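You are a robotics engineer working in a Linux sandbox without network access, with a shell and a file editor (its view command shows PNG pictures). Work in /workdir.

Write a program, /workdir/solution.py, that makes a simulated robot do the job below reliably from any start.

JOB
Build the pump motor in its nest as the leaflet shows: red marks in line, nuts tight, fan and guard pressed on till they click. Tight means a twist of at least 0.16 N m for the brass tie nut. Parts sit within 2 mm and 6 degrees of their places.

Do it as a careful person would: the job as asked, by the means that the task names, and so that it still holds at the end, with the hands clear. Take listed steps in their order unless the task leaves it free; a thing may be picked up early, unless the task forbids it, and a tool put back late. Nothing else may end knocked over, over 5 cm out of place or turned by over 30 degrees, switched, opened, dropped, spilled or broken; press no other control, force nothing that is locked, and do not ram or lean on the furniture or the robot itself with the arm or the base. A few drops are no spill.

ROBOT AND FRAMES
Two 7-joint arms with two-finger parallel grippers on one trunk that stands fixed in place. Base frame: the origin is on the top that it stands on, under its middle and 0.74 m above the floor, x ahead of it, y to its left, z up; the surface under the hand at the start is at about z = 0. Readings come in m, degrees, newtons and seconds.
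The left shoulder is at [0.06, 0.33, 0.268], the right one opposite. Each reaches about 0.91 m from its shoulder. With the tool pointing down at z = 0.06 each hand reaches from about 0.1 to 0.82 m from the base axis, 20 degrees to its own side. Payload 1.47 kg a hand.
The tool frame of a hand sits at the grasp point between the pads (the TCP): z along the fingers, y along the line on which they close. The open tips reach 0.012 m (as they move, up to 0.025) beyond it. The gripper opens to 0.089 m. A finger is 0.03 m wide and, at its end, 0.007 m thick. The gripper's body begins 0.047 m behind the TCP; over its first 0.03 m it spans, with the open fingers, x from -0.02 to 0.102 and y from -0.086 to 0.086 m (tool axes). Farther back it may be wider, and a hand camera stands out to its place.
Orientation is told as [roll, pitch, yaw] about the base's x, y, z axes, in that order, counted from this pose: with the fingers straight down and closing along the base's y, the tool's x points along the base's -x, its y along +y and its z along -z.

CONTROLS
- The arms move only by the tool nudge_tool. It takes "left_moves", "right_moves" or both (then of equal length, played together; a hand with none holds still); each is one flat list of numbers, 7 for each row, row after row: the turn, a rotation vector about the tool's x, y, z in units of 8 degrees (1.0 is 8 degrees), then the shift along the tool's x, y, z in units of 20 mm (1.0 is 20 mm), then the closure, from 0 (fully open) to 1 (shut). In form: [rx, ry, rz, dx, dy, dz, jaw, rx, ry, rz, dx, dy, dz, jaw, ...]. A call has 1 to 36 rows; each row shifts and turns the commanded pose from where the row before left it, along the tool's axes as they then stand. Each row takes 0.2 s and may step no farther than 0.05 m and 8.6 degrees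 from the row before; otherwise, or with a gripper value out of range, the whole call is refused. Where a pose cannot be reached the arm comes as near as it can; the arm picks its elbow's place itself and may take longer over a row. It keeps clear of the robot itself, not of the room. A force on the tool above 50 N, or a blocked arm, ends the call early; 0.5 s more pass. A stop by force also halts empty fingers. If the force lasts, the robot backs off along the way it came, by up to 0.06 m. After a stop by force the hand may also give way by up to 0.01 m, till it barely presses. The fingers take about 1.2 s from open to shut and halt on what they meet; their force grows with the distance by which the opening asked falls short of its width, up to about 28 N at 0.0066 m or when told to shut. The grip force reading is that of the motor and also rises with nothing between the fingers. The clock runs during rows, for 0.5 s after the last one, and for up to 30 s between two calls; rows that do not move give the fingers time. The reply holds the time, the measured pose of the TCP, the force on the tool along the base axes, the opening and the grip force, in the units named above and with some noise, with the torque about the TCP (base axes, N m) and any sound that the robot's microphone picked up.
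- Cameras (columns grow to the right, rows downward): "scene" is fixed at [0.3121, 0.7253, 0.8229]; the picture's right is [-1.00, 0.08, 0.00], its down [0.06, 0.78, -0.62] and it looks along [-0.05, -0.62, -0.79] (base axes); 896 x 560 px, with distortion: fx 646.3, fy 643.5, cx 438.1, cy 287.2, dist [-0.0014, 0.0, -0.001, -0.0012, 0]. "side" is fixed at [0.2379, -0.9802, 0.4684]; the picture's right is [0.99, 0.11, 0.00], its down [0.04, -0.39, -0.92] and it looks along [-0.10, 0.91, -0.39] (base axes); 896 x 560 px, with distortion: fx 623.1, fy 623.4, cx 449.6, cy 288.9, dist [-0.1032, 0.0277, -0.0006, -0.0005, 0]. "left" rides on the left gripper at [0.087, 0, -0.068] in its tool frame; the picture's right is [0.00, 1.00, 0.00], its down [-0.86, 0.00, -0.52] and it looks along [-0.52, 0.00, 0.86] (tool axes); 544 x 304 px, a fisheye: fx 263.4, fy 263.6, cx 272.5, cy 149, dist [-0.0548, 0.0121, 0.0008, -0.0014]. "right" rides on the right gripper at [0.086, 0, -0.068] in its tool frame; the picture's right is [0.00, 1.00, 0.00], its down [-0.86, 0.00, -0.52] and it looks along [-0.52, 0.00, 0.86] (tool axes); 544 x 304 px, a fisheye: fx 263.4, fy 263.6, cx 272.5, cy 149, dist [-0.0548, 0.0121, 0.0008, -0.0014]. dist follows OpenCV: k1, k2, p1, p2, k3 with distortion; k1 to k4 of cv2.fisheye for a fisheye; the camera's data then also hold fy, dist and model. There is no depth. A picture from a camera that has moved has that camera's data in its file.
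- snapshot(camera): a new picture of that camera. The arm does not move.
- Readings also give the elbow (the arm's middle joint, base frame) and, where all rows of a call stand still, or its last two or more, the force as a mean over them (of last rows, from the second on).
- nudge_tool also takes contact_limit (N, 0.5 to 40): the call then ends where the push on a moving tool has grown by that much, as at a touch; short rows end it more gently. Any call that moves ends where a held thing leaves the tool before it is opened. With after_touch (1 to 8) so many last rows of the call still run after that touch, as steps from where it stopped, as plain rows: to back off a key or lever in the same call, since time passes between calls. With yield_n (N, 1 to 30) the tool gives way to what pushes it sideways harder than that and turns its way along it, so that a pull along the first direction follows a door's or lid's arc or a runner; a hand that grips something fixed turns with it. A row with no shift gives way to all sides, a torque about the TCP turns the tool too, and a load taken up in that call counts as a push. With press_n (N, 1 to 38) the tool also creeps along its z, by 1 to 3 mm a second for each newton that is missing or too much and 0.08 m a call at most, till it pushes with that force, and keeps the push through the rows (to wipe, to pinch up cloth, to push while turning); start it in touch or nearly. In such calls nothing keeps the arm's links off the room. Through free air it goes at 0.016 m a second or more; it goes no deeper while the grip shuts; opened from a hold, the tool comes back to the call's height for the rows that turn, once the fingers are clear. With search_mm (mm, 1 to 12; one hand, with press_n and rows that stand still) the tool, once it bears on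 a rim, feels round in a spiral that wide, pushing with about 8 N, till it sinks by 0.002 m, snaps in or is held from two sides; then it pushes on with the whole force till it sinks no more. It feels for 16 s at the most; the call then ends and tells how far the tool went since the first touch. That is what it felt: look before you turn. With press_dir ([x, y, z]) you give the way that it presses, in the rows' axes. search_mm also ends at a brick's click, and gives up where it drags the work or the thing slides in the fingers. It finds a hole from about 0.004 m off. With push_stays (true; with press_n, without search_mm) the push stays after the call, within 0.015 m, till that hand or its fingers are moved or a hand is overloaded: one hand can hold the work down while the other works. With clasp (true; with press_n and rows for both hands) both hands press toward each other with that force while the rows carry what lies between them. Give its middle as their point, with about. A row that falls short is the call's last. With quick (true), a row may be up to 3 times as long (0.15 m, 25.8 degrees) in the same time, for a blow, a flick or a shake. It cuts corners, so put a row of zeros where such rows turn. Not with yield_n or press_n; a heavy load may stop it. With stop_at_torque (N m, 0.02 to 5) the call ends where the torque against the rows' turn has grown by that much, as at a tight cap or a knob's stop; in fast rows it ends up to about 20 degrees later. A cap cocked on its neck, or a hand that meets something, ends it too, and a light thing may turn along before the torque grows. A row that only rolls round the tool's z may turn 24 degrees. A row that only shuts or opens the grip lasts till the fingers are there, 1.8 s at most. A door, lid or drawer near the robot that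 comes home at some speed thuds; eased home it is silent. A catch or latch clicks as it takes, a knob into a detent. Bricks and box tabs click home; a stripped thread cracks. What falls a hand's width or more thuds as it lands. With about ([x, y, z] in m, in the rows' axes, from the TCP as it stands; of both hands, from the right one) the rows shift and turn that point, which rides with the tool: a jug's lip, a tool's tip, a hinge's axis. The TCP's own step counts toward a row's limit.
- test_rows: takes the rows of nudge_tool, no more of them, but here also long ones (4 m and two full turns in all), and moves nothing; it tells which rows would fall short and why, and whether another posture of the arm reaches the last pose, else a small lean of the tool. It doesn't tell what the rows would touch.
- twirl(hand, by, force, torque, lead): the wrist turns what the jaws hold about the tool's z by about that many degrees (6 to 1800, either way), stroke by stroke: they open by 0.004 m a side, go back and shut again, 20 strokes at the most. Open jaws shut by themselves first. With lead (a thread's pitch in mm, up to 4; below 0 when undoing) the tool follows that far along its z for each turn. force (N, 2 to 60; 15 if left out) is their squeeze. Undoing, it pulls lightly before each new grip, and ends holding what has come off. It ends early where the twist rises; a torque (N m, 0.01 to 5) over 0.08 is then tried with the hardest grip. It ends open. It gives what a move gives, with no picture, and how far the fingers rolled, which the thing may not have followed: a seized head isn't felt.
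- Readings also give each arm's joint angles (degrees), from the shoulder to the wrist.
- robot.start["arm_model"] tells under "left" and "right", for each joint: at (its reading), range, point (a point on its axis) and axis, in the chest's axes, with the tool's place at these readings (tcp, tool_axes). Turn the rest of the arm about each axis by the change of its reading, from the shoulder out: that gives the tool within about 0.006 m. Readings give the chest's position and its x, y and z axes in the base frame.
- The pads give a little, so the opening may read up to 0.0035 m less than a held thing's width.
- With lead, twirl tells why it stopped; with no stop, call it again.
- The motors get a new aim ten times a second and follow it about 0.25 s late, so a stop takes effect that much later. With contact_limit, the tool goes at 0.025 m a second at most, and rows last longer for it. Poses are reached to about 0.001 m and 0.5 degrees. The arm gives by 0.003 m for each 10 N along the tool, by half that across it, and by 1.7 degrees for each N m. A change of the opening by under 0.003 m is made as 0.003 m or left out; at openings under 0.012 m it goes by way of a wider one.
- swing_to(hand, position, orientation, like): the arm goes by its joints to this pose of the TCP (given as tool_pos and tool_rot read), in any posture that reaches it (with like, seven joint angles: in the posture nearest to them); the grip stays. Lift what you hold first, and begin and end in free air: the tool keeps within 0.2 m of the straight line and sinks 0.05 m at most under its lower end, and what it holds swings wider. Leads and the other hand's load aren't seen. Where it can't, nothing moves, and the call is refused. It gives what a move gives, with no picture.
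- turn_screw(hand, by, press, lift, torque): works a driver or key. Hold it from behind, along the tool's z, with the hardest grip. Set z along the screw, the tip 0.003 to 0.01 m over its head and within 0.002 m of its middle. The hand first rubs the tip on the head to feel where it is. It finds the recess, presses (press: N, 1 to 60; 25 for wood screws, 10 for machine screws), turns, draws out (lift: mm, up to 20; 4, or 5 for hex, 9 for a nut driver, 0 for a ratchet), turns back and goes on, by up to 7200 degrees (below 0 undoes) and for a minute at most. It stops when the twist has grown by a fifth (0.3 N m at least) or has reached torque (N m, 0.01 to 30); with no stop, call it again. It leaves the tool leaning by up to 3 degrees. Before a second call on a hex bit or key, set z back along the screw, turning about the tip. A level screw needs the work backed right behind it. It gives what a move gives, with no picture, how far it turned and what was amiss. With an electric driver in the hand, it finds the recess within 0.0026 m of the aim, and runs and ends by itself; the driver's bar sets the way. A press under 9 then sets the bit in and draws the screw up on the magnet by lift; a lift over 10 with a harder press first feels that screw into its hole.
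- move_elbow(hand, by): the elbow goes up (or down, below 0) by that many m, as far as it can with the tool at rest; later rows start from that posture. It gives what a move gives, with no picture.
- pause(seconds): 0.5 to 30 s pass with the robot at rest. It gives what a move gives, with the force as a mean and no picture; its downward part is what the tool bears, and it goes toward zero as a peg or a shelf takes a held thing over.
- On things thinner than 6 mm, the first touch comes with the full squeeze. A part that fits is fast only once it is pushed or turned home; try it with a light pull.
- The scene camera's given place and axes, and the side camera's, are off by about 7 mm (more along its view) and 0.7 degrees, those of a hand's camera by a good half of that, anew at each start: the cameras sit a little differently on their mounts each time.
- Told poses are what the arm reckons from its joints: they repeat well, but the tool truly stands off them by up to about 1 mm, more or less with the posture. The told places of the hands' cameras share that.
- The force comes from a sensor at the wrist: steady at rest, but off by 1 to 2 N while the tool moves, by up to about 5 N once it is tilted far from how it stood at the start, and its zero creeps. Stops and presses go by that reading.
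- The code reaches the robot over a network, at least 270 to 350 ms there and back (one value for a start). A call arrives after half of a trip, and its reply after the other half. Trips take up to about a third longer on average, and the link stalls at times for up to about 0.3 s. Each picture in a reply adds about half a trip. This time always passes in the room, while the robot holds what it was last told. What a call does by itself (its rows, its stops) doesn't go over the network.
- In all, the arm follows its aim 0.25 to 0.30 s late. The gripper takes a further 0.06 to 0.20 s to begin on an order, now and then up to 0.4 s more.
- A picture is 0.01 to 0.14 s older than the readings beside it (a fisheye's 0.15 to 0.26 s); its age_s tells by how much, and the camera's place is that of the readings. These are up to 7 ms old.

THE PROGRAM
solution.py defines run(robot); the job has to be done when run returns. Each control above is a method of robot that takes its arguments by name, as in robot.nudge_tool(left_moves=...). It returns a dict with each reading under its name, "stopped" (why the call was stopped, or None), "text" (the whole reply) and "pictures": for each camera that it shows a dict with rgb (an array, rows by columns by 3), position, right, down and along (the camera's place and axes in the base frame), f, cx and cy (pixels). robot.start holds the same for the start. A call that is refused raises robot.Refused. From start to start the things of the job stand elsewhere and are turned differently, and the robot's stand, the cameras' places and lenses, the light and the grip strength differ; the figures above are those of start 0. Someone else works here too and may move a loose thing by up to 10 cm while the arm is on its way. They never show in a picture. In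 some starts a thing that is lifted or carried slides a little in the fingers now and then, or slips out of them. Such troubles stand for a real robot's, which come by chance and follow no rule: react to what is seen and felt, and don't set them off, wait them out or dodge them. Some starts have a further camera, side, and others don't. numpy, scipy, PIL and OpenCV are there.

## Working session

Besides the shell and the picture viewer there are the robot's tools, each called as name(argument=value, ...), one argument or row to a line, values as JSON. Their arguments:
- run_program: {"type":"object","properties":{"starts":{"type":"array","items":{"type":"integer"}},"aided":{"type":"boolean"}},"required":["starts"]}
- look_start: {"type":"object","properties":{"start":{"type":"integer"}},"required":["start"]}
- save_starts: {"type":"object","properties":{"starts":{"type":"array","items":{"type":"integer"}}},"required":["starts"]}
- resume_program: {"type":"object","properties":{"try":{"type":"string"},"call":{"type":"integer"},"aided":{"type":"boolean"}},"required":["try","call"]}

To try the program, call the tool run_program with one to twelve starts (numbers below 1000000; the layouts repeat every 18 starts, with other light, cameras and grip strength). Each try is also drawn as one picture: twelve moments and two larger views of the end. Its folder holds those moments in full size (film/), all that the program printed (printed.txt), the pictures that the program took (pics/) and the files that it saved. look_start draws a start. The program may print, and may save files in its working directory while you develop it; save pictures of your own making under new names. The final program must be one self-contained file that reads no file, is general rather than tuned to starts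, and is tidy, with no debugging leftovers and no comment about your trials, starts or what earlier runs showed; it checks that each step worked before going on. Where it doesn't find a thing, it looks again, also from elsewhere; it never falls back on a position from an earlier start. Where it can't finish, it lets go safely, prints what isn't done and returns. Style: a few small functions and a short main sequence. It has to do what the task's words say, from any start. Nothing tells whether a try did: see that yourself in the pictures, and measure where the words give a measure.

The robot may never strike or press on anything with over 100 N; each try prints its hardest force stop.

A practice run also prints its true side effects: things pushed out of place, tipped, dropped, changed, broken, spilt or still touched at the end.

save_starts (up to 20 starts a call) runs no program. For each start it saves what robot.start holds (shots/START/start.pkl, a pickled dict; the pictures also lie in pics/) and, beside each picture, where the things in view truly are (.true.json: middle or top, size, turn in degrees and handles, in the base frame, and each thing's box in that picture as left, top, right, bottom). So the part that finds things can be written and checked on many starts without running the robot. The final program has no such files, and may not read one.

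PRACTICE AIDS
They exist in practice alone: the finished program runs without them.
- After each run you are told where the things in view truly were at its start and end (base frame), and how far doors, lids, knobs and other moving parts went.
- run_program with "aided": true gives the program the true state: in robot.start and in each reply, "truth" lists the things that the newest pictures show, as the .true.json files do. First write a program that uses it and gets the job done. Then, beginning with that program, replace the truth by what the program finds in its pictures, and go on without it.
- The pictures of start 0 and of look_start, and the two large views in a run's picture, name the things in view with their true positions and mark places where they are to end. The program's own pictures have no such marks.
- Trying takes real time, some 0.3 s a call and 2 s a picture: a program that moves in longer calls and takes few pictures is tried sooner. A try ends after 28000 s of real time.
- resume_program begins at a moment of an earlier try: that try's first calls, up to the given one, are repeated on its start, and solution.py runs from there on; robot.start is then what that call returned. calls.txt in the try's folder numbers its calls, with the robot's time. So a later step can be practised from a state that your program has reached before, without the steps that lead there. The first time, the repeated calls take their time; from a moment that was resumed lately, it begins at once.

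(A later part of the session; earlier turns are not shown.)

```bash
cd /workdir && cat src/p5* src/p6*
```

```text
# ---------------------------------------------------------------- the work cell

# Obstacles are upright cylinders: x, y, radius, bottom, top.
MAST = np.array([(0, 0, 0.049, 0, 0.085)]
                + [(x, 0, 0.031, 0.083, 0.112) for x in np.linspace(-0.085, 0.05, 6)]
                + [(0.01 - 0.18 * z, 0, 0.025, z - 0.03, z + 0.03) for z in np.arange(0.14, 0.8, 0.06)])
ARM_FOOT = np.array([(0, 0, 0.065, 0, 0.015), (0, 0, 0.05, 0, 0.2), (0, 0, 0.07, 0.2, 0.33), (-0.06, 0, 0.025, 0, 0.07)])
FOOT_CORES = np.array([(0.016, 0, 0, 0.06, 0.06), (-0.025, 0, 0, 0.06, 0.06)])
UPPER_ARM = np.array([(0, 0, 0.1, 0.2, 0.55)])
LEAFLET = np.array([0.193, 0.42, 0.265])
WALL_BEHIND_NEST = 0.46
LEAST_ROOM = 0.012
JOINT_SWEEP = np.radians([0.5, 0.5, 0.3, 0.4, 0.25, 0.3, 0.1])
CHART_STEP = 5 * MM
CHART = grid([0.25, 0, 0], 0.85, CHART_STEP)


def distance_to(balls, cylinders):
    """The room that is left between each ball and its nearest cylinder."""
    aside = np.hypot(balls[:, :1] - cylinders[:, 0], balls[:, 1:2] - cylinders[:, 1]) - cylinders[:, 2]
    above = np.maximum(balls[:, 2:3] - cylinders[:, 4], cylinders[:, 3] - balls[:, 2:3])
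    room = np.where((aside > 0) & (above > 0), np.hypot(aside, above), np.maximum(aside, above))
    return room.min(1) - balls[:, 3]


def around(balls):
    """Cylinders round balls."""
    x, y, z, radius = balls.T
    return np.column_stack([x, y, radius, z - radius, z + radius])


def visible(points, eye, cylinders):
    """Which of some points no cylinder hides from an eye."""
    rays = points + np.linspace(0.01, 0.8, 40)[:, None, None] * (eye - points)
    room = distance_to(np.c_[rays.reshape(-1, 3), np.zeros(rays.size // 3)], cylinders)
    return room.reshape(len(rays), -1).min(0) > 0.5 * MM


class Cell:
    """The robot and what it knows of the bench."""

    def __init__(self, robot):
        self.robot, self.reading = robot, robot.start
        self.arms = [Arm(self, name) for name in ("left", "right")]
        self.nest = self.leaflet = self.motor = None
        self.things = []        # the loose parts whose places are known
        self.lost = []          # where parts were last that have to be looked for
        self.built = []         # the parts that are home
        self.spoilt = []        # arms and tool poses with which a grasp failed
        self.refused = []       # arms and places that they couldn't swing to
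        self.doubts = 0         # how often the part in question didn't show where it was thought to be
        self.clicks = 0
        self.shown = None       # the latest view of the motor past an empty hand
        self.covered = np.ones(CHART.shape[:2], np.float32)     # 0 where the bench was seen bare

    def call(self, control, **arguments):
        self.reading = getattr(self.robot, control)(**arguments)
        self.clicks += "snap" in self.reading["text"].partition("heard")[2]
        for arm in self.arms:
            arm.check_hold()
        return self.reading

    def other(self, arm):
        return self.arms[arm is self.arms[0]]

    @property
    def ceiling(self):
        """The height that clears every loose part, wherever it stands."""
        return max(step.kind.height for step in STEPS[min(len(self.built), len(STEPS) - 1):]) + 6 * MM

    def step_of(self, kind):
        return next(step for step in STEPS[len(self.built):] if step.kind is kind)

    def obstacles(self, things=(), arm=None):
        """Cylinders for the robot's stand and some things. A swinging arm keeps off its own foot, and well off the other."""
        feet = [ARM_FOOT + [*each.shoulder[:2], (0.015 if each is arm else 0.04) * bool(arm), 0, 0] for each in self.arms]
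        return np.concatenate([MAST] + feet + [thing.cylinders for thing in things])

    def shunned(self, arm):
        """Cylinders for what the robot keeps an arm clear of even in slow moves."""
        return np.concatenate([MAST, np.concatenate([ARM_FOOT, UPPER_ARM]) + [*self.other(arm).shoulder[:2], 0, 0, 0]])

    def others(self, thing=None):
        return [each for each in self.things + self.built if each is not thing]

    def screen(self, view, sought=None):
        """Leaves the robot, the leaflet and the known parts out of a view, but not a sought part before them."""
        deep, wide, high = LEAFLET
        face = [(deep * (up - 1) / 2, aside * wide, up * high)
                for up in np.linspace(0.06, 0.94, 12) for aside in np.linspace(-0.465, 0.465, 16)]
        links = [arm.balls(arm.joints)[1][:6 - 2 * (arm is view.arm)] * [1, 1, 1, 0.85] for arm in self.arms]
        balls = np.concatenate([np.column_stack([carry(self.leaflet, face), np.full(len(face), 0.016)]), *links])
        solids, whole = self.obstacles(self.others(sought)), view.usable.copy()
        view.hide(np.concatenate([around(balls), solids]))
        self.chart(copy.copy(view))
        shown = sought.balls[visible(sought.balls[:, :3], view.eye, solids), :3] if sought else []
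        if len(shown):
            halo = (shown[:, None] + 2 * MM * CIRCLE).reshape(-1, 3)
            view.usable = np.maximum(view.usable, whole * cv2.fillConvexPoly(0 * whole, view.silhouette(halo), 1))
        return view

    def chart(self, view):
        """Notes where a view shows bare bench. The bench under a part that lies plainly on it counts as bare."""
        view.usable = view.usable.copy()
        for thing in self.others() + [arm.load for arm in self.arms if arm.held]:
            view.hide(thing.cylinders, 6 * MM)
        near = norm(CHART[..., :2] - view.eye[:2], axis=-1) < 0.65 * view.eye[2]
        bare, seen = view.bare(CHART[near])
        covered, points = np.where(seen, ~bare, self.covered[near]), np.c_[CHART[near], 0 * seen]
        for thing in self.things:
            covered *= not thing.plain or distance_to(points, thing.cylinders * [1, 1, 1, 0, 1]) > 4 * MM
        self.covered[near] = covered

    def crowding(self, balls):
        """The share of the low ones among these balls that come down on something else than bare bench."""
        low = balls[balls[:, 2] - balls[:, 3] < 0.03]
        rims = low[:, None, :2] + (low[:, None, 3:] + 2 * MM) * [(1, 0), (-1, 0), (0, 1), (0, -1)]
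        return float(np.mean(sample(self.covered, (rims - CHART[0, 0, :2])[..., ::-1] / CHART_STEP))) if len(low) else 0.0

    def room_at_wall(self, balls):
        """The room that is left to the wall and to the leaflet before it."""
        x, y, z = carry(inv(self.leaflet), balls[:, :3]).T
        deep, wide, high = LEAFLET
        slope = (z * deep - (x + deep / 2) * high) / np.hypot(deep, high)
        leaflet = np.max([slope, np.abs(y) - wide / 2, z - high, np.abs(x) - deep / 2], 0) - 0.012
        wall = WALL_BEHIND_NEST - carry(inv(self.nest), balls[:, :3])[:, 0]
        return float(np.min(np.minimum(wall, leaflet) - balls[:, 3]))

    def room(self, arm, joints, obstacles, floor, shape=None):
        """The least room that an arm has in a posture."""
        hand, links = arm.balls(joints, shape)
        outer = np.concatenate([hand, links[3:]])
        return min(distance_to(outer, obstacles).min(), self.room_at_wall(np.concatenate([hand, links])),
                   np.min(outer[:, 2] - outer[:, 3]) - floor)

    def posture(self, arm, pose, obstacles, floor, margin, shape=None, **options):
        """A posture for a pose with so much room all round, or None."""
        if distance_to(moved_balls(pose, arm.shape if shape is None else shape), obstacles).min() < margin:
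            return None
        joints = arm.posture(pose, **options)
        return joints if joints is not None and self.room(arm, joints, obstacles, floor, shape) >= margin else None

    def reaches(self, arm, pose, shape):
        """Whether an arm can creep to a pose. Folded to its limit, it swings its elbow aside, which needs room all round."""
        swivels = (0, 25, -25, 50, -50, 75, -75) if self.room_at_wall(np.array([[*arm.shoulder, 0.36]])) > 0 else (0,)
        return self.posture(arm, pose, self.shunned(arm), -5 * MM, 0, shape, swivels=swivels, leaning=-110) is not None

    def room_at_feet(self, balls):
        """The room that is left to the zones round the arms' feet that the robot doesn't let a finger into."""
        return min(distance_to(balls, FOOT_CORES + [*arm.shoulder[:2], 0, 0, 0]).min() for arm in self.arms) - 0.073

    def refuses(self, arm, pose):
        return any(by is arm and norm(pose[:3, 3] - place) < 0.03 for by, place in self.refused)

    def aloft(self, arm, pose, shape=None):
        """A posture for a pose in free air, or None."""
        if self.refuses(arm, pose):
            return None
        return self.posture(arm, pose, self.obstacles(self.built, arm), self.ceiling, LEAST_ROOM, shape)

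    def gateway(self, arm, pose, shape):
        """A pose that an arm can swing to, level with a given one and near it, and its posture; or None."""
        post = min(self.obstacles(), key=lambda cylinder: apart(cylinder, pose[:3, 3]) - cylinder[2])
        for aside, askew in [(0, 0), *itertools.product((0.04, 0.08, 0.12), (0, 40, -40))]:
            gate = shifted(pose, aside * direction(bearing(pose[:2, 3] - post[:2]) + askew))
            joints = self.aloft(arm, gate, shape)
            if joints is not None:
                return gate, joints
        return None

    def route(self, arm, pose, joints):
        """Postures that lead an arm to a pose by free ways: straight, over the top, or round about."""
        other, floor = self.other(arm), self.ceiling
        obstacles = np.concatenate([self.obstacles(self.built, arm), other.cylinders(other.joints)])
        ends = [(end, self.room(arm, end, obstacles, floor) - 0.004) for end in (arm.joints, joints)]

        def free(stops, margin):
            for a, b in itertools.pairwise(stops):
                for between in np.linspace(a, b, 3 + int(np.abs(b - a) @ JOINT_SWEEP / 0.025))[1:]:
                    needed = min(margin, *(room + 0.04 * np.abs(between - end) @ JOINT_SWEEP for end, room in ends))
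                    if self.room(arm, between, obstacles, floor) < needed:
                        return False
            return True

        for height in (0, 0.17, 0.22, 0.27, 0.33):
            stops = [arm.posture(shifted(end, (height - end[2, 3]) * UP))
                     for end in (arm.pose, pose) if end[2, 3] < height - 0.02]
            stops = [arm.joints] + [stop for stop in stops if stop is not None] + [joints]
            if not any(self.refuses(arm, arm.chain(stop)[0]) for stop in stops[1:-1]) and free(stops, 0.02):
                return stops
        trees, dice = ([[arm.joints]], [[joints]]), np.random.default_rng(0)
        for attempt in range(300):
            toward = (arm.joints[0] + dice.uniform() * (joints[0] - arm.joints[0])) * np.sign(arm.axes[0, 2])
            toward += dice.normal(0, 10 + attempt / 10)
            place = arm.shoulder * [1, 1, 0] + dice.uniform(0.14, 0.45) * direction(toward) + dice.uniform(0.17, 0.5) * UP
            between = tool_pose(place, toward + dice.uniform(-160, 160))
            stop = None if self.refuses(arm, between) else arm.posture(between)
            margin = 0.02 if attempt < 60 else LEAST_ROOM
            if stop is None or self.room(arm, stop, obstacles, floor) < margin:
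                continue
            joined = []
            for tree in trees:
                nearest = sorted(tree, key=lambda way: np.abs(way[-1] - stop).sum() + 40 * len(way))[:2]
                way = next((way for way in nearest if free([way[-1], stop], margin)), None)
                if way is not None:
                    tree.append(way + [stop])
                    joined.append(way)
            if len(joined) == 2:
                return joined[0] + [stop] + joined[1][::-1]
        return None

    def travel(self, arm, pose, joints):
        """Swings an arm to a pose. Tells whether it got there."""
        stops = self.route(arm, pose, joints)
        for a, b in itertools.pairwise(stops or []):
            for stop in np.linspace(a, b, 2 + int(abs(b[0] - a[0]) / 80))[1:]:
                goal = pose if np.allclose(stop, joints) else arm.chain(stop)[0]
                try:
                    if arm.swing(goal, stop)["stopped"]:
                        return False
                except self.robot.Refused:
                    self.refused.append((arm, goal[:3, 3]))
                    return False
        return stops is not None and arm.off(pose) < 5 * MM

    def parkings(self, arm):
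        """Poses and postures out of the way, as far to the arm's own side as the wall allows."""
        inward = bearing(self.nest[:3, 3] - arm.shoulder)
        for toward, radius in itertools.product((95, 70, 45, 20, 0, -20, -40), (0.42, 0.3)):
            sweep = [arm.shoulder + radius * direction(on) for on in np.linspace(inward, arm.side * toward, 8)]
            if self.room_at_wall(np.array([(x, y, 0.4, 0.09) for x, y, _ in sweep])) < 0:
                continue
            for twist in (0, 90, -90):
                pose = tool_pose(sweep[-1] * [1, 1, 0] + 0.38 * UP, arm.side * toward + twist)
                joints = self.posture(arm, pose, self.obstacles((), arm), self.ceiling, 0.03)
                if joints is not None:
                    yield pose, joints
                    break

    def make_way(self, arm, joints):
        """Parks the other arm. Tells whether it is clear of this one's next posture."""
        other = self.other(arm)

        def apart_at(posture):
            return distance_to(np.concatenate(arm.balls(joints)), other.cylinders(posture)).min() > 0.02

        if not (other.parked and apart_at(other.joints)):
            spots = itertools.islice((spot for spot in self.parkings(other) if apart_at(spot[1])), 3)
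            other.parked = any(self.travel(other, *spot) for spot in spots)
        return apart_at(other.joints)

    def look_at(self, target, higher=0.0, places=None, arms=None, headings=range(0, 360, 30)):
        """A screened view of a point from as straight above as can be, or None.

        Places for the camera are: how far aside, toward where, and how much higher still."""
        if places is None:
            places = [(0, 0, 0), (0, 0, 0.04), (0, 0, 0.1), *itertools.product((0.05, 0.1, 0.16), range(0, 360, 45), (0, 0.06))]
        options, failures = [], 0
        for arm, heading, (aside, toward, still_higher) in itertools.product(arms or self.arms, headings, places):
            eye = np.r_[target[:2], self.ceiling + 0.135 + higher + still_higher] + aside * direction(toward)
            pitch = 20 + 50 * higher + np.degrees(np.arctan2((target - eye) @ direction(heading), eye[2] - target[2]))
            roll = abs(wrap(heading - bearing(target - arm.shoulder)))
            cost = 10 * aside + 8 * still_higher + 0.3 * arm.parked + roll / 500 + abs(apart(target, arm.shoulder) - 0.38) / 2
            options.append((cost, arm, eye, tool_pose([0, 0, 0], heading, pitch)))
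        for _, arm, eye, pose in sorted(options, key=lambda option: option[0]):
            pose, sight = shifted(pose, eye - carry(pose, CAMERA)), np.linspace(eye, target, 24)
            sight = np.column_stack([sight, np.full(len(sight), 0.012)])[sight[:, 2] > target[2] + 0.04]
            joints = self.aloft(arm, pose) if distance_to(sight, self.obstacles(self.built)).min() > 0 else None
            if joints is None:
                continue
            if self.make_way(arm, joints) and self.travel(arm, pose, joints):
                return self.screen(arm.look())
            failures += 1
            if failures == 8:
                break
        return None

# ---------------------------------------------------------------- finding and measuring parts

SURVEY = [(x * (-1) ** row - 0.03, y, 0) for row, y in enumerate(np.linspace(0.5, -0.5, 6)) for x in (0.13, -0.13)]
SEARCH = [(x, y, 0) for x in (-0.28, -0.06, 0.16) for y in np.linspace(-0.66, 0.66, 7)]


def fit_part(views, thing, aside, up, rock):
    """The worth and the place of a part's outline, within so many mm aside and up, and degrees of tilt."""
    outline = thing.kind.outline if thing.outline is None else thing.outline
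    worth, pose = fit_pose(views, outline, thing.pose, (aside, aside, up, rock, rock, 3 if thing.kind.period else 0.01))
    return worth, Thing(thing.kind, pose)


def judge(views, thing, free=False):
    """How sure it is that a part is about there (1 is sure enough), and its exact place. If free, it may rise and tilt."""
    alike, thing = refine(views, thing, (2.5, 2.5, 2 * free, 7 * free, 7 * free, 6), 6 if free else 4)
    if thing.outline is None:
        return alike / 0.5, thing
    period = thing.kind.period or 1
    spreads, spins = (2, 3, 5) if free else (2, 0.2, 0.05), lattice(yaw=wrap(np.arange(0, period, 3), period))
    pose = scan_outline(views, thing.outline, fit_part(views, thing, *spreads)[1].pose @ spins)
    worth, thing = fit_part(views, Thing(thing.kind, pose), *spreads)
    return np.sqrt(max(alike, 0) * worth) / 0.48, thing


def measure(views, thing):
    """As judge; the part keeps its height and tilt, and the way up, unless the views clearly show others."""
    if thing.kind.underside is not None:
        flipped = judge(views, thing.flipped)
        thing = flipped[1] if flipped[0] > max(judge(views, thing)[0], 1) else thing
    free = judge(views, thing, free=True)
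    kept = judge(views, free[1].levelled if free[1].plain else thing)
    return free if not free[1].plain and free[0] > max(kept[0] + 0.15, 0.9) else kept


def surest(findings):
    return max(findings, key=lambda finding: finding[0], default=(0, None))


def inspect(cell, kind, spot, rests):
    """Looks for a part round a spot; from two more sides where it doesn't plainly stand there. Returns as judge."""
    views = [cell.look_at(spot * [1, 1, 0])]
    if views[0] is None:
        return 0, None
    search = [(views[0], spot, 0.13)]
    best = surest(judge(views, thing) for _, thing in recognise(views, kind, [kind.rest], search)[:3])
    if best[0] >= 1:
        return best
    found = recognise(views, kind, rests, search)
    if not found or found[0][0] < 0.3:
        return best
    spot, heading = found[0][1].centre, yaw_of(views[0].tool)
    for toward in (heading + 60, heading - 60):
        places = [(aside, toward + more, 0) for aside in (0.1, 0.15) for more in (0, 45, -45)]
        views += filter(None, [cell.look_at(spot, places=places, arms=[views[0].arm])])
    return surest([best] + [measure(views, thing) for thing in [thing for _, thing in found if apart(thing.centre, spot) < 0.025][:4]])


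def hints(views, kind, rests, count):
    """So many spots, well apart, at which the views hint at a part."""
    spots = []
    for alike, thing in recognise(views, kind, rests, [(view, view.eye, 0.55 * view.eye[2]) for view in views]):
        spots += [thing.centre] * bool(alike > 0.2 and all(apart(thing.centre, spot) > 0.04 for spot in spots))
    return spots[:count]


def leads(cell, kind, last, survey):
    """Spots at which to look for a part, and how it may lie: where it was last, where a survey hints at it, then all over."""
    if last:
        yield last.centre, kind.any_way
    for rests in ([kind.rest], kind.standing):
        yield from ((spot, kind.standing) for spot in hints(survey, kind, rests, 3))
    for area in sorted(carry(cell.nest, SEARCH), key=lambda area: apart(area, last.centre if last else cell.nest[:3, 3])):
        views = list(filter(None, [cell.look_at(area, 0.1)]))
        yield from ((spot, kind.any_way) for spot in hints(views, kind, kind.any_way, 2))


def locate(cell, kind, survey=()):
    """Finds a part that is not yet known. The longer nothing better turns up, the less sure a find has to be."""
    last = next((thing for thing in cell.lost if thing.kind is kind), None)
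    best, visited = (0, None), []
    for spot, rests in leads(cell, kind, last, survey):
        if all(apart(spot, each) > 0.04 or len(rests) > tried for each, tried in visited):
            best = surest([best, inspect(cell, kind, spot, rests)])
            visited.append((spot, len(rests)))
        if best[0] >= np.clip(1.12 - 0.04 * len(visited), 0.75, 1):
            break
    if best[0] < 0.7:
        raise Trouble(f"the {kind.name} can't be found")
    cell.lost = [thing for thing in cell.lost if thing is not last]
    cell.things.append(best[1])
    return best[1]


def whereabouts(cell, kind):
    """The part of a kind that was handled last; it is looked for if it is lost."""
    if any(thing.kind is kind for thing in cell.lost):
        return locate(cell, kind)
    return [thing for thing in cell.things if thing.kind is kind][-1]


def confirm(cell, thing, finding):
    """Updates a part's place from a finding, or counts the part as lost."""
    cell.things.remove(thing)
    if finding[0] < max(0.6 - 0.07 * cell.doubts, 0.35):
        cell.lost.append(thing)
        cell.doubts += 1
        raise Mishap(f"the {thing.kind.name} is not where it was")
    cell.things.append(finding[1])
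    return finding[1]


def in_sight(view, outline, pose, cylinders):
    """The part of an outline that no cylinder hides."""
    return outline[visible(carry(pose, outline[:, :3]), view.eye, cylinders)]


def motor_outline(cell, view, hiding, kinds=None):
    """The edges of the motor as far as it is built, or else of the nest, that a view shows past some cylinders."""
    if not cell.built:
        return placed(in_sight(view, NEST, cell.nest, hiding), inv(cell.motor) @ cell.nest)
    shown = []
    for index, (thing, step) in enumerate(zip(cell.built, STEPS)):
        covers = np.concatenate([hiding] + [thing.cylinders for thing in cell.built[index + 1:]])
        if kinds is None or thing.kind in kinds:
            shown.append(placed(in_sight(view, thing.kind.outline, cell.motor @ step.seat, covers), step.seat))
    return np.concatenate(shown)


def sight_motor(cell, view, held=None):
    """The worth and the motor's pose as a view shows it past a held part."""
    outline = motor_outline(cell, view, Thing(held.kind, view.tool @ held.pose).cylinders if held else MAST)
    steps = np.arange(-3, 3.1, 0.75)
    pose = scan_outline([view], outline, cell.motor @ lattice(x=steps, y=steps, yaw=(0, -2, 2)))
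    return fit_pose([view], outline, pose, (1.5, 1.5, 0.01, 0.01, 0.01, 1.5), (2, 1.5, 1, 1))


def sight_load(views, load):
    """The held part as views of it show it; it may have slid in the fingers."""
    views = [copy.copy(view) for view in views]
    for view in views:
        view.pose = views[-1].pose
    tool, kept = views[-1].tool, fit_part(views, load, 1, 0.2, 0.1)
    pads = tool @ frame([0, 0, 0.02])
    slides = pads @ lattice(x=np.arange(-8, 8.1), z=np.arange(-3, 10.1), pitch=range(-15, 16, 5)) @ inv(pads)
    slid = fit_part(views, Thing(load.kind, scan_outline(views, load.kind.outline, slides @ load.pose)), 1, 1, 2)
    return slid[1] if slid[0] > kept[0] + 0.15 else kept[1]


def seated(cell, view, step):
    """Whether a view shows a part at its seat rather than well above it."""
    seat = sight_motor(cell, view)[1] @ step.seat
    pose = scan_outline([view], step.kind.outline, seat @ lattice(x=(0, -0.6, 0.6), y=(0, -0.6, 0.6), z=range(-1, 12)))
    worth, thing = fit_part([view], Thing(step.kind, pose), 0.5, 1, 0.05)
    return worth > 0.15 and thing.position[2] - seat[2, 3] < 7 * MM


def mark_angle(cell, view):
    """By how many degrees a view shows the eccentric's red mark turned out of line."""
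    motor, outline = sight_motor(cell, view)[1], motor_outline(cell, view, MAST, (ECCENTRIC, RED_BEARING))
    poses = motor @ lattice(yaw=range(360))
    red = sample(redness(view.blurred(1)), view.pixels(carry(poses, MM * np.array([(21, 0, 88.3), (22.5, 0, 88.3)]))))
    middle = ndimage.gaussian_filter1d(red.sum(1), 5, mode="wrap").argmax()
    steps = np.arange(-2.5, 2.6, 0.5)
    pose = scan_outline([view], outline, poses[middle] @ lattice(x=steps, y=steps, yaw=range(-8, 9, 2)))
    pose = fit_pose([view], outline, pose, (1, 1, 0.01, 0.01, 0.01, 3), (1.5, 1, 1))[1]
    return yaw_of(inv(motor + cell.nest @ upright([0, 0, 0], -90)) @ pose)


def find_nest(cell):
    """Finds the nest and, behind it, the leaflet; where they don't show, the hands look round from higher up."""
    views = [View(picture) for picture in cell.robot.start["pictures"].values()]
    for heading in (0, 50, -50, None):
        score, nest = spot_nest(views)
        if score > 0.05:
            turned = [nest @ upright([0, 0, 0], degrees) for degrees in (0, 90, -90) if abs(yaw_of(nest) + degrees) < 75]
            score, cell.leaflet, cell.nest = surest((*fit_leaflet(views, each), each) for each in turned)
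            if score > 0.25 * len(views):
                return
        if heading is None:
            raise Trouble("the nest and the leaflet can't be found")
        for arm in cell.arms:
            arm.move(tool_pose([0.3, 0.2 * arm.side, 0.4], yaw_of(arm.pose) + heading, 10))
        views = [arm.look() for arm in cell.arms] + [View(cell.robot.snapshot(camera="scene")["pictures"]["scene"])]


def calibrate_cameras(cell):
    """Learns from views of the nest how each hand's camera truly sits, and where the nest is. Returns some of the views."""
    for arm in cell.arms:
        middle, views = cell.nest[:3, 3], []
        for twist, higher, aside in ((-135, 0, 0), (-45, 0, 0), (0, 0.09, 0), (0, 0, 0.11), (45, 0, 0), (135, 0, 0)):
            heading = bearing(middle - arm.shoulder) + twist
            places = [(aside + more, heading + toward, up) for more in (0, 0.06) for toward in (0, 90, 180, 270) for up in (0, 0.05)]
            views += filter(None, [cell.look_at(middle, higher, places, [arm], [heading + more for more in (0, -20, 20)])])
        if len(views) < 2:
            raise Trouble(f"the {arm.name} hand can't look at the nest")
        arm.mount, cell.nest, worth = calibrate(views, cell.nest)
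        if worth < 0.2:
            raise Trouble(f"the {arm.name} camera doesn't show the nest clearly")
    cell.motor = cell.nest @ upright([0, 0, 0], -90)
    for view in views:
        view.pose = view.tool @ view.arm.mount
    return views[:2] + views[4:5]
```

```bash
cd /workdir && cat src/p7* src/p8*
```

```text
# ---------------------------------------------------------------- planning grasps

LEAST_LEAN, MOST_LEAN = -43, 63
BY_THE_NEST = 0.15      # within this distance the motor may be in the way of a hand
DIRECT, BY_STANDING, BY_LAYING = range(3)      # a part goes home at once, or is first stood up or laid on its side
PAD_CORNERS = MM * np.array([(x, 0, z) for x in (-15, 15) for z in (0, -35)])
PAD_SHIFTS = MM * np.array([(x, 0, z) for x in range(-24, 25, 2) for z in np.arange(-14, 22, 1.0)])


@dataclass
class Way:
    """A way for an arm: a swing to a gate in free air, then straight moves through some poses toward a goal."""
    arm: Arm
    gate: np.ndarray
    joints: np.ndarray
    poses: list
    goal: np.ndarray


@dataclass
class Taking:
    """A way to take a part."""
    way: Way
    thing: Thing
    grasp: np.ndarray       # the tool's pose in the part's frame
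    rank: int


def approach_gap(kind):
    return min(kind.width * MM + 0.016, WIDEST)


def setting(kind, axes):
    """How a hand with these axes in a part's frame sets it down, at which lean, and how far a squat part tips by itself."""
    standing, slack = lean_of(kind.rest[2, :3] @ axes), 23 * (kind.height < 0.02)
    for rank, lean in ((BY_STANDING, standing), (BY_LAYING, wrap(standing - 90)), (BY_LAYING, wrap(standing + 90))):
        if LEAST_LEAN < lean < MOST_LEAN + slack:
            return rank, min(lean, 60), max(lean - 60, 0)
    return None, 0, 0


def grasp_of(kind, axes, ups, least=None):
    """The tool's pose in a part's frame with the pads on it, and clear of the bench with any of these ways up; or None.

    The pads lie well on the part or, if a least cover is given, reach no farther ahead than that takes."""
    reach = tip_reach(kind.width * MM)
    if axes[2, 2] < -0.999:
        return backed(frame(np.array([kind.middle, 0, kind.tips]) * MM, axes), reach)
    line = np.array([(kind.middle, 0, z) for z in np.arange(kind.band[0] + 0.5, kind.band[1])]) * MM
    tips = line[min(len(line) // 2, 18)] + PAD_SHIFTS @ axes.T
    corners = tips[:, None] + PAD_CORNERS @ axes.T
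    clear = corners[..., 2].min(1) > (kind.ledge + 1.4) * MM
    for up in ups:
        clear &= (corners @ up).min(1) > np.min(kind.skin @ up) + 1.4 * MM
    x, _, z = np.moveaxis((line - tips[:, None]) @ axes, -1, 0) / MM
    cover = np.clip(np.min([15 - np.abs(x), -z, z + 30], 0), 0, 6).sum(1)
    clear &= cover >= (least or max(5, 0.6 * np.max(clear * cover)))
    costs = tips @ (axes[:, 2] - ups[0] * (ups[0] @ axes[:, 2])) if least else 30 * norm(PAD_SHIFTS, axis=1) - cover
    hand, solid = hand_shape(approach_gap(kind)), Thing(kind, frame())
    for index in sorted(np.flatnonzero(clear), key=costs.__getitem__):
        grasp = backed(frame(tips[index], axes), reach)
        if distance_to(moved_balls(grasp, hand[hand[:, 3] > 0.01]), solid.cylinders).min() > 1.5 * MM:
            return grasp
    return None


def grasps(thing, rank, hemmed):
    """The grasps of one rank that a hand can get at a part as it lies: the part, the grasp and how awkward it is.

    For a part that is hemmed in, there are more of them, and shallow ones too."""
    kind, depths = thing.kind, ((None, 0), (14, 0.3), (4, 0.9))[:3 if hemmed and rank > DIRECT else 1]
    pitches = range(-180, 180, 10 if kind.headings is ANY_WAY and thing.plain and not hemmed else 5)
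    for thing, heading, pitch in itertools.product([thing, thing.flipped][:1 + kind.reversible], kind.headings, pitches):
        axes = tool_pose([0, 0, 0], heading, pitch)[:3, :3]
        up, (result, lean, tip) = thing.pose[2, :3] @ axes, setting(kind, axes)
        suits = thing.plain and pitch == 0 if rank == DIRECT else result == rank
        if suits and LEAST_LEAN < lean_of(up) < MOST_LEAN and abs(up[1]) < (0.7 if pitch == 0 else 0.14):
            for least, shallow in depths:
                grasp = grasp_of(kind, axes, [axes @ up, axes @ tool_pose([0, 0, 0], 0, lean)[2, :3]], least)
                if grasp is not None:
                    yield thing, grasp, abs(lean_of(up)) / 40 + abs(lean) / 40 + tip / 15 + abs(up[1]) + shallow


def way_down(cell, arm, goal, held, obstacles):
    """The way down to a low pose, clear for the open hand and for the held part; or None.

    It is upright, or else ends along the fingers. Its poses are one high up and one from where the camera shows the part."""
    hand, stand = hand_shape(approach_gap(held.kind)), cell.obstacles()
    if distance_to(moved_balls(goal, hand), obstacles).min() < 1.5 * MM or not cell.reaches(arm, goal, hand):
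        return None
    shape = np.concatenate([hand, held.balls])
    over = np.max(carry(goal, held.balls[:, :3])[:, 2]) + 0.03 - carry(goal, [0, 0, 0.025])[2]
    for bend in [shifted(goal, over * UP)] + [shifted(backed(goal, back), 4 * MM * UP) for back in (0.05, 0.09, 0.14)]:
        balls = moved_balls(bend, shape)
        high = shifted(bend, max(cell.ceiling + 0.02 - np.min(balls[:, 2] - balls[:, 3]), 0.04) * UP)
        poses = np.concatenate([np.linspace(goal, bend, 8)[1:], np.linspace(bend, high, 8)[1:]])
        free = (all(distance_to(moved_balls(pose, balls), solids).min() > 1.5 * MM
                    for pose in poses for balls, solids in ((hand, obstacles), (held.balls, stand)))
                and all(visible(carry(goal, held.balls[::3, :3]), carry(pose, CAMERA), stand).mean() > 0.7 for pose in (high, bend)))
        gateway = free and cell.reaches(arm, bend, hand) and cell.reaches(arm, high, hand) and cell.gateway(arm, high, shape)
        if gateway:
            return Way(arm, *gateway, [high, bend], goal)
    return None


def fittings(cell, step, arm, held):
    """Ways to bring a held part home, best first. Their poses are beside the seat, high over it, and just over the motor."""
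    obstacles = cell.obstacles([thing for thing in cell.things if thing.kind is not step.kind])
    grasp, hand = inv(held.pose), hand_shape(step.kind.width * MM + 0.006)
    bottom = step.seat[2, 3] + step.kind.skin[:, 2].min()
    low = max([thing.cylinders[:, 4].max() for thing in cell.built], default=0.02) + 0.022 - bottom
    spins = [spin for spin in range(0, 360, step.kind.period or 15)
             if np.abs(wrap(yaw_of(grasp) + spin - np.array(step.headings))).min() < 7.6]
    outward = bearing(cell.motor[:3, 3] - arm.shoulder) - yaw_of(cell.motor) - yaw_of(grasp)
    spins.sort(key=lambda spin: abs(wrap(spin - outward)))
    for (aside, leeway), spin in itertools.product(((0.045, 0.02), (0.02, 4 * MM)), spins):
        home = cell.motor @ step.seat @ upright([0, 0, 0], spin) @ grasp
        high = shifted(home, max(low, cell.ceiling + 0.02 - bottom) * UP)
        poses = [high @ frame([-aside, 0, 0]), high, shifted(home, low * UP)]
        strokes = [home @ upright([0, 0, 0], twist) for twist in (-95, -50, 50, 95) if step.kind is NUT]
        free = (all(distance_to(moved_balls(pose, hand), obstacles).min() > room
                    for some, room in (([home, *poses], 4 * MM), (strokes, leeway)) for pose in some)
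                and all(cell.reaches(arm, pose, hand) for pose in [home, *poses[:2]]))
        gateway = free and cell.gateway(arm, poses[0], hand_shape(step.kind.width * MM, held))
        if gateway:
            yield Way(arm, *gateway, poses, home)


def takings(cell, thing, worst=BY_LAYING):
    """Ways to take a part, best first. A grasp comes late if a like one has failed, and not at all if two have."""
    obstacles, hand, fits = cell.obstacles(cell.others(thing)), hand_shape(approach_gap(thing.kind)), {}
    hemmed = distance_to(thing.balls, cell.obstacles()).min() < 0.04
    for rank in range(worst + 1):
        options = []
        for (posed, grasp, awkward), arm in itertools.product(grasps(thing, rank, hemmed), cell.arms):
            pose = posed.pose @ grasp
            place, balls = pose[:3, 3], moved_balls(pose, hand)
            blame = sum(max(2 - np.abs(pose - each).sum(), 0) for by, each in cell.spoilt
                        if by is arm and apart(place, each[:3, 3]) < 0.03)
            room, reach = cell.room_at_feet(balls), apart(place, arm.shoulder)
            tight = max(0.03 - distance_to(balls[balls[:, 3] > 0.015], cell.shunned(arm)).min(), 0) + 5 * max(4 * MM - room, 0)
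            cost = (awkward + blame + 8 * cell.crowding(balls) + 40 * tight + 0.3 * arm.parked
                    + abs(wrap(yaw_of(pose) - bearing(place - arm.shoulder))) / 360 + 3 * abs(reach - 0.4) + 5 * max(0.2 - reach, 0))
            options += [(cost, arm, posed, grasp)] * bool(blame < 3.6 and room > -2 * MM)
        for _, arm, posed, grasp in sorted(options, key=lambda option: option[0]):
            held, key = Thing(thing.kind, inv(grasp)), (arm, round(yaw_of(grasp)) * bool(thing.kind.period))
            if rank == DIRECT and key not in fits:
                fits[key] = any(fittings(cell, cell.step_of(thing.kind), arm, held))
            way = (rank > DIRECT or fits[key]) and way_down(cell, arm, posed.pose @ grasp, held, obstacles)
            if way:
                yield Taking(way, posed, grasp, rank)


def bare_spots(cell, arm, kind, lean):
    """Places on the bench at which an arm may set a part down; first the roomy ones that both hands reach with ease."""
    spots = CHART[::4, ::4].reshape(-1, 3)
    room = np.minimum(ndimage.distance_transform_edt(cell.covered < 0.5)[::4, ::4].ravel() * CHART_STEP,
                      distance_to(np.c_[spots + 0.01 * UP, 0 * spots[:, 0]], cell.obstacles(cell.others())))
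    own, other, nest = (norm(spots[:, :2] - point[:2], axis=1) for point in (arm.shoulder, cell.other(arm).shoulder, cell.nest[:3, 3]))
    costs = (np.abs(own - 0.4 - 0.2 * np.sin(np.radians(lean))) + np.maximum(np.abs(other - 0.45) - 0.12, 0) + 0.3 * nest
             + 3 * np.maximum(0.2 - spots[:, 0], 0) + 6 * np.maximum(kind.radius + 0.04 - room, 0))
    order = np.argsort(costs)
    return spots[order[(room[order] > 0.035) & (nest[order] > BY_THE_NEST + 0.01)]]


def puttings(cell, arm):
    """Ways to set the held part down so that it is better to take, each with the part as it will then lie."""
    held, obstacles = arm.held, cell.obstacles(cell.others())
    rank, lean, _ = setting(held.kind, held.pose[:3, :3].T)
    rank = rank or BY_LAYING
    spots, misses, offered = bare_spots(cell, arm, held.kind, lean)[:400], 0, []
    for choosy, spot, twist in itertools.product((True, False), spots, (0, 90, -90, 45, -45, 150, -150)):
        if choosy and misses > 60 or sum(apart(spot, each) < 0.05 for each in offered) >= 2:
            continue
        pose = tool_pose([0, 0, 0], bearing(spot - arm.shoulder) + twist, lean)
        thing = Thing(held.kind, pose @ held.pose)
        pose = shifted(pose, spot - [*thing.centre[:2], thing.balls[:, 2].min()])
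        thing = Thing(held.kind, pose @ held.pose)
        balls = moved_balls(pose, hand_shape(approach_gap(held.kind), held))
        if cell.crowding(balls) or distance_to(balls, obstacles).min() < 8 * MM:
            continue
        way = way_down(cell, arm, pose, held, obstacles)
        if way and choosy and not any(takings(cell, thing.levelled if rank == BY_STANDING else thing, rank - 1)):
            misses += 1
        elif way:
            offered.append(spot)
            yield way, thing

# ---------------------------------------------------------------- handling parts

NUT_TORQUE, LEAST_TORQUE = 0.24, 0.165
PITCH = 1 * MM
NUT_RUN = 1800          # degrees that stop a nut short of its ear; drawn down on one side alone, the crankcase would cock
FOLDED_ELBOW = 177      # degrees beyond which the robot can't twirl
PLATE_WIDTH = 0.043     # of the eccentric


def enter(cell, way):
    """Brings a hand to the first pose of a way, if it can follow all of it."""
    arm, poses = way.arm, [*way.poses, way.goal]
    if not (cell.make_way(arm, way.joints) and arm.may_follow(way.joints, poses)
            and cell.travel(arm, way.gate, way.joints) and arm.can_follow(poses, 0.03)):
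        return False
    arm.descend(poses[:1])
    return True


def reach_over(cell, wanted):
    """Brings an open hand high over a part, or else over a neighbour that may be in the way. Returns that and its taking."""
    for thing in sorted(cell.things, key=lambda thing: apart(thing.centre, wanted.centre)):
        for taking in itertools.islice(takings(cell, thing), 150 * (apart(thing.centre, wanted.centre) < 0.13)):
            if abs(taking.way.arm.asked_gap - approach_gap(thing.kind)) > MM:
                taking.way.arm.open_to(approach_gap(thing.kind))
            if enter(cell, taking.way):
                return thing, taking
    cell.things.remove(wanted)
    cell.lost.append(wanted)
    raise Mishap(f"no hand can get at the {wanted.kind.name}")


def take(cell, wanted):
    """Grips a part, or a neighbour that is in its way, and lifts it."""
    thing, taking = reach_over(cell, wanted)
    arm, kind, planned, bend = taking.way.arm, thing.kind, taking.way.goal, taking.way.poses[-1]
    cell.spoilt.append((arm, planned))
    views = [cell.screen(arm.look(), thing)]
    thing = confirm(cell, thing, judge(views, taking.thing))
    arm.descend([bend])
    views.append(cell.screen(arm.look(), thing))
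    thing = confirm(cell, thing, measure(views if judge(views[1:], thing)[0] > 0.6 else views[1:], thing))
    pose = (fit_part(views[1:], thing, 2, 0.2, 0.05)[1] if thing.plain else thing).pose @ taking.grasp
    if norm(pose[:3, 3] - planned[:3, 3]) > 8 * MM or np.abs(pose - planned).max() > 0.15 or thing.plain != taking.thing.plain:
        raise Mishap(f"the {kind.name} lies otherwise than it seemed")
    back = bend[:3, 3] - planned[:3, 3]
    arm.way = [point + pose[:3, 3] - planned[:3, 3] for point in [bend[:3, 3], *arm.way]]
    if not arm.move(shifted(pose, back * 0.01 / norm(back)), 5 * MM, contact_limit=5)["stopped"]:
        arm.move(pose, 2.5 * MM, contact_limit=5)
    if arm.off(pose) < 3 * MM:
        arm.grip()
    if not -4 * MM < arm.gap - kind.width * MM < 3 * MM:
        arm.open_to(approach_gap(kind))
        raise Mishap(f"the fingers didn't close on the {kind.name}")
    held = inv(arm.pose) @ pose @ inv(taking.grasp)
    held[1, 3] = inv(taking.grasp)[1, 3]
    cell.things.remove(thing)
    cell.spoilt.pop()
    arm.held, arm.source = Thing(kind, held), replace(taking.way, goal=arm.pose)
    arm.withdraw()
    return taking


def set_aside(cell, arm):
    """Sets the held part down on a bare spot, or else where it came from."""
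    for way, thing in itertools.islice(puttings(cell, arm), 30):
        arm.withdraw()
        if enter(cell, way):
            cell.screen(arm.look())
            if cell.crowding(thing.balls) == 0:
                break
    else:
        way, thing = arm.source, Thing(arm.held.kind, arm.source.goal @ arm.held.pose)
        arm.withdraw()
        if not enter(cell, way):
            raise Trouble(f"there is no spot for the {thing.kind.name}")
    arm.descend([way.poses[-1], shifted(way.goal, 0.014 * UP)])
    for _ in range(2):
        if arm.pose[2, 3] > way.goal[2, 3] + 2.5 * MM:
            arm.move(shifted(way.goal, -5 * MM * UP), 0.8 * MM, contact_limit=3)
    arm.open_to(approach_gap(thing.kind))
    if thing.plain:
        cell.things.append(thing.levelled)
    else:
        cell.lost.append(thing)
    arm.withdraw()


def line_up(cell, ways):
    """Brings a hand over the motor, which it measures, as well as what it holds. Returns the arm and its pose at the goal."""
    way = next((way for way in itertools.islice(ways, 12) if enter(cell, way)), None)
    if way is None:
        raise Mishap("the hand can't get over the motor")
    arm, place, views = way.arm, inv(cell.motor) @ way.goal, [way.arm.look()]
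    arm.descend(way.poses[1:])
    views.append(arm.look())
    if arm.held:
        thought, load = arm.load, sight_load(views, arm.load)
        place, arm.held = place @ arm.held.pose @ inv(load.pose) @ arm.pose, Thing(load.kind, inv(arm.pose) @ load.pose)
        if np.abs(load.balls - thought.balls).max() > 4.5 * MM:
            raise Mishap(f"the {load.kind.name} slid in the fingers")
    first, second = (sight_motor(cell, view, arm.held)[1] for view in views)
    cell.motor = upright((first + second)[:3, 3] * [0.5, 0.5, 0], yaw_of(first + second))
    return arm, cell.motor @ place


def reach_in(cell, step, grasps, gap):
    """Lowers an open hand round a part that is home, with one of some grasps. Returns the arm."""
    ways = (way for arm in sorted(cell.arms, key=lambda arm: arm.parked) for grasp in grasps
            for way in itertools.islice(fittings(cell, step, arm, Thing(step.kind, inv(grasp))), 3))
    arm, pose = line_up(cell, ways)
    arm.open_to(gap)
    arm.descend([frame([*pose[:2, 3], arm.pose[2, 3]], pose[:3, :3]), shifted(pose, 0.012 * UP)])
    if arm.move(pose, 2 * MM, rest=2, contact_limit=4)["stopped"] and arm.off(pose) > 2.5 * MM:
        raise Mishap(f"the fingers can't get round the {step.kind.name}")
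    return arm


def step_back(cell, arm):
    """Takes the empty hand off the motor, and a picture of it on the way."""
    arm.withdraw(but=1)
    cell.shown = arm.look()
    arm.withdraw()


def insert(arm, step, home):
    """Lowers the held part to its seat, feeling for the way in where it catches."""
    def at(height):
        return shifted(home, (height - step.place[2]) * MM * UP)

    def short():
        return (arm.pose[2, 3] - home[2, 3]) / MM - step.drop

    hover, deepest = arm.pose[2, 3], step.place[2] + step.drop - 4
    arm.way.insert(0, np.r_[home[:2, 3], hover])
    for height, row in ((step.entry + 6, 5), (step.entry + 4, 2), (step.entry - 6, 1), (deepest, 1.2)):
        if height >= deepest and arm.move(at(height), row * MM, rest=2, contact_limit=4)["stopped"]:
            break
    if short() > 2.5:
        arm.nudge(arm.still(3), press_n=8, search_mm=3)
        arm.way[0][:2] = arm.pose[:2, 3]
    if short() > 2.5:
        raise Mishap(f"the {step.kind.name} stuck {short():.0f} mm short of its seat")


def stroke_nut(arm, start, degrees):
    """Turns a nut in short strokes about a pose of the hand. Tells whether it became tight."""
    for count in range(round(degrees / 120)):
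        arm.open_to(NUT.width * MM + 0.008)
        arm.move(start @ upright([0, 0, count * PITCH / 3], -60))
        arm.grip()
        if arm.gap < NUT.width * MM - 0.004:
            return False
        reply = arm.move(start @ upright([0, 0, (count + 1) * PITCH / 3], 60), stop_at_torque=LEAST_TORQUE + 0.01)
        if reply["stopped"]:
            return "the torque grew" in reply["text"]
    return False


def screw_on(cell, arm, degrees, **options):
    """Turns the nut between the fingers, by short strokes where the arm has no room to twirl. Tells whether it became tight."""
    start, arm.held, text = arm.pose, None, "no room" * bool(arm.joints[3] > FOLDED_ELBOW)
    while degrees > 30 and not text:
        reply = cell.call("twirl", hand=arm.name, by=degrees, force=15, lead=PITCH / MM, **options)
        degrees, text = degrees - max(abs(reply["fingers rolled"]), 100), reply["text"].partition("stopped")[2]
    reached = re.search(r"at about ([\d.]+) N m", text)
    if "no room" in text:
        tight = stroke_nut(arm, start, degrees)
    else:
        tight = float(reached[1]) > LEAST_TORQUE if reached else "rose to the torque" in text
    arm.open_to(NUT.width * MM + 0.01)
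    return tight


def tighten(cell, step):
    """Tightens a nut that has been run down. Tells whether it is tight."""
    arm = reach_in(cell, step, [grasp_of(NUT, tool_pose([0, 0, 0], 0)[:3, :3], [])], approach_gap(NUT))
    tight = screw_on(cell, arm, 900, torque=NUT_TORQUE)
    arm.withdraw()
    return tight


def align_marks(cell, step):
    """Turns the eccentric by the corners of its plate till the red marks are in line. Tells whether they are."""
    for bound in (2.5, 2.5, 3, 4):
        angle = mark_angle(cell, cell.shown)
        if abs(angle) < bound:
            return True
        spin = float(np.clip(angle, -12, 12))
        grasps = [upright([0, 0, 0], spin) @ backed(tool_pose([0.018, 0, 0.004], heading), tip_reach(PLATE_WIDTH))
                  for heading in (0, 180)]
        arm = reach_in(cell, step, grasps, PLATE_WIDTH + 0.0055)
        arm.open_to(PLATE_WIDTH - 0.003)
        arm.move(cell.motor @ upright([0, 0, 0], -spin) @ inv(cell.motor) @ arm.pose, rest=2)
        arm.open_to(PLATE_WIDTH + 0.0055)
        step_back(cell, arm)
    return False


def press_on(cell, arm, clicks):
    """Presses the held part on till it has clicked: in the grip, or else with the fingertips on its top."""
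    kind, top = arm.held.kind, arm.load.position[2] + arm.held.kind.height
    if cell.clicks == clicks:
        arm.rise(-0.016, 0.5 * MM, contact_limit=27)
    for force in (32, 40):
        if cell.clicks == clicks:
            arm.open_to(max(arm.gap, kind.width * MM + 0.006) if arm.held else arm.asked_gap)
            arm.rise(top + 0.012 + tip_reach(0.014) - arm.pose[2, 3], 0.01)
            arm.open_to(0.014)
            arm.rise(-0.008, 0.002, contact_limit=4)
            arm.rise(-0.015 - force * 0.3 * MM, 0.8 * MM, contact_limit=force)
    if cell.clicks == clicks:
        raise Trouble(f"the {kind.name} doesn't click")


def fit(cell, step):
    """Brings a part home. Tells whether it could be taken for that."""
    taking = take(cell, whereabouts(cell, step.kind))
    if taking.rank != DIRECT or taking.thing.kind is not step.kind:
        return False
    arm, clicks = taking.way.arm, cell.clicks
    insert(arm, step, line_up(cell, fittings(cell, step, arm, arm.held))[1])
    if step.kind is NUT:
        screw_on(cell, arm, NUT_RUN)
    elif step.kind in (FAN, GUARD):
        press_on(cell, arm, clicks)
    if arm.held:
        arm.open_to(step.kind.width * MM + 0.006)
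    step_back(cell, arm)
    if not (seated(cell, cell.shown, step) or seated(cell, arm.look(), step)):
        raise Trouble(f"the {step.kind.name} doesn't sit right")
    cell.built.append(Thing(step.kind, cell.motor @ step.seat))
    return True


def lay_flat(cell, step):
    """Takes up a part that leans on something else. Tells whether it lies flat."""
    thing = whereabouts(cell, step.kind)
    return thing.aslant < 12 or not take(cell, thing)


def clear_nest(cell, step):
    """Takes up a part that the motor would keep the hands from by the time of its step. Tells whether there is none."""
    whereabouts(cell, step.kind)
    later = copy.copy(cell)
    later.built = [Thing(each.kind, cell.motor @ each.seat) for each in STEPS[:STEPS.index(step)]]
    later.things = [thing for thing in cell.things if any(thing.kind is each.kind for each in STEPS[len(later.built):])]
    near = [thing for thing in cell.things if thing.kind is step.kind and apart(thing.centre, cell.nest[:3, 3]) < BY_THE_NEST]
    return not any(take(cell, thing) for thing in near if not any(takings(later, thing, DIRECT)))


def free_hands(cell):
    """Brings the hands up and sets down what they hold."""
    for arm in cell.arms:
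        arm.withdraw()
        if arm.held:
            set_aside(cell, arm)


def persist(cell, action, step):
    """Repeats an action till it has worked."""
    cell.refused, cell.doubts = [], 0
    for _ in range(14):
        try:
            free_hands(cell)
            if action(cell, step):
                return
        except (Mishap, cell.robot.Refused) as mishap:
            print(f"Trying again: {mishap}.")
    raise Trouble(f"the {step.kind.name} can't be handled")


def take_stock(cell, survey):
    """Finds every part, the tall ones first. Moves those that lean on something or stand too near the nest."""
    survey += filter(None, (cell.look_at(spot, 0.145) for spot in carry(cell.nest, SURVEY)))
    for step in sorted(STEPS, key=lambda step: -step.kind.height):
        thing = locate(cell, step.kind, survey)
        persist(cell, lay_flat, step)
        for view in survey:
            view.hide(thing.cylinders, 5 * MM)
        if thing not in cell.things:
            survey += filter(None, [cell.look_at(thing.centre)])
    for step in STEPS[1:]:
        persist(cell, clear_nest, step)


def assemble(cell, step):
    """Does a step of the leaflet. The nuts are tightened once both are on; what goes on the eccentric may turn it."""
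    persist(cell, fit, step)
    if step is NUT_STEPS[-1]:
        for each in NUT_STEPS:
            persist(cell, tighten, each)
    if step.kind in (ECCENTRIC, RED_BEARING, ROD, COLLAR):
        persist(cell, align_marks, ECCENTRIC_STEP)


def clear_hands(cell):
    """Sets down what is still held and parks the arms."""
    for _ in range(2):
        try:
            free_hands(cell)
            for arm in cell.arms if cell.motor is not None else ():
                arm.parked = arm.parked or any(cell.travel(arm, *spot) for spot in cell.parkings(arm))
            return
        except (Mishap, Trouble, cell.robot.Refused) as trouble:
            print(f"The hands are not clear: {trouble}.")


def run(robot):
    cell = Cell(robot)
    try:
        find_nest(cell)
        take_stock(cell, calibrate_cameras(cell))
        for step in STEPS:
            assemble(cell, step)
        print("The pump motor is built.")
    except (Trouble, Mishap, robot.Refused) as trouble:
        print(f"Stopped: {trouble}. Not fitted: {', '.join(step.kind.name for step in STEPS[len(cell.built):])}.")
    clear_hands(cell)
```

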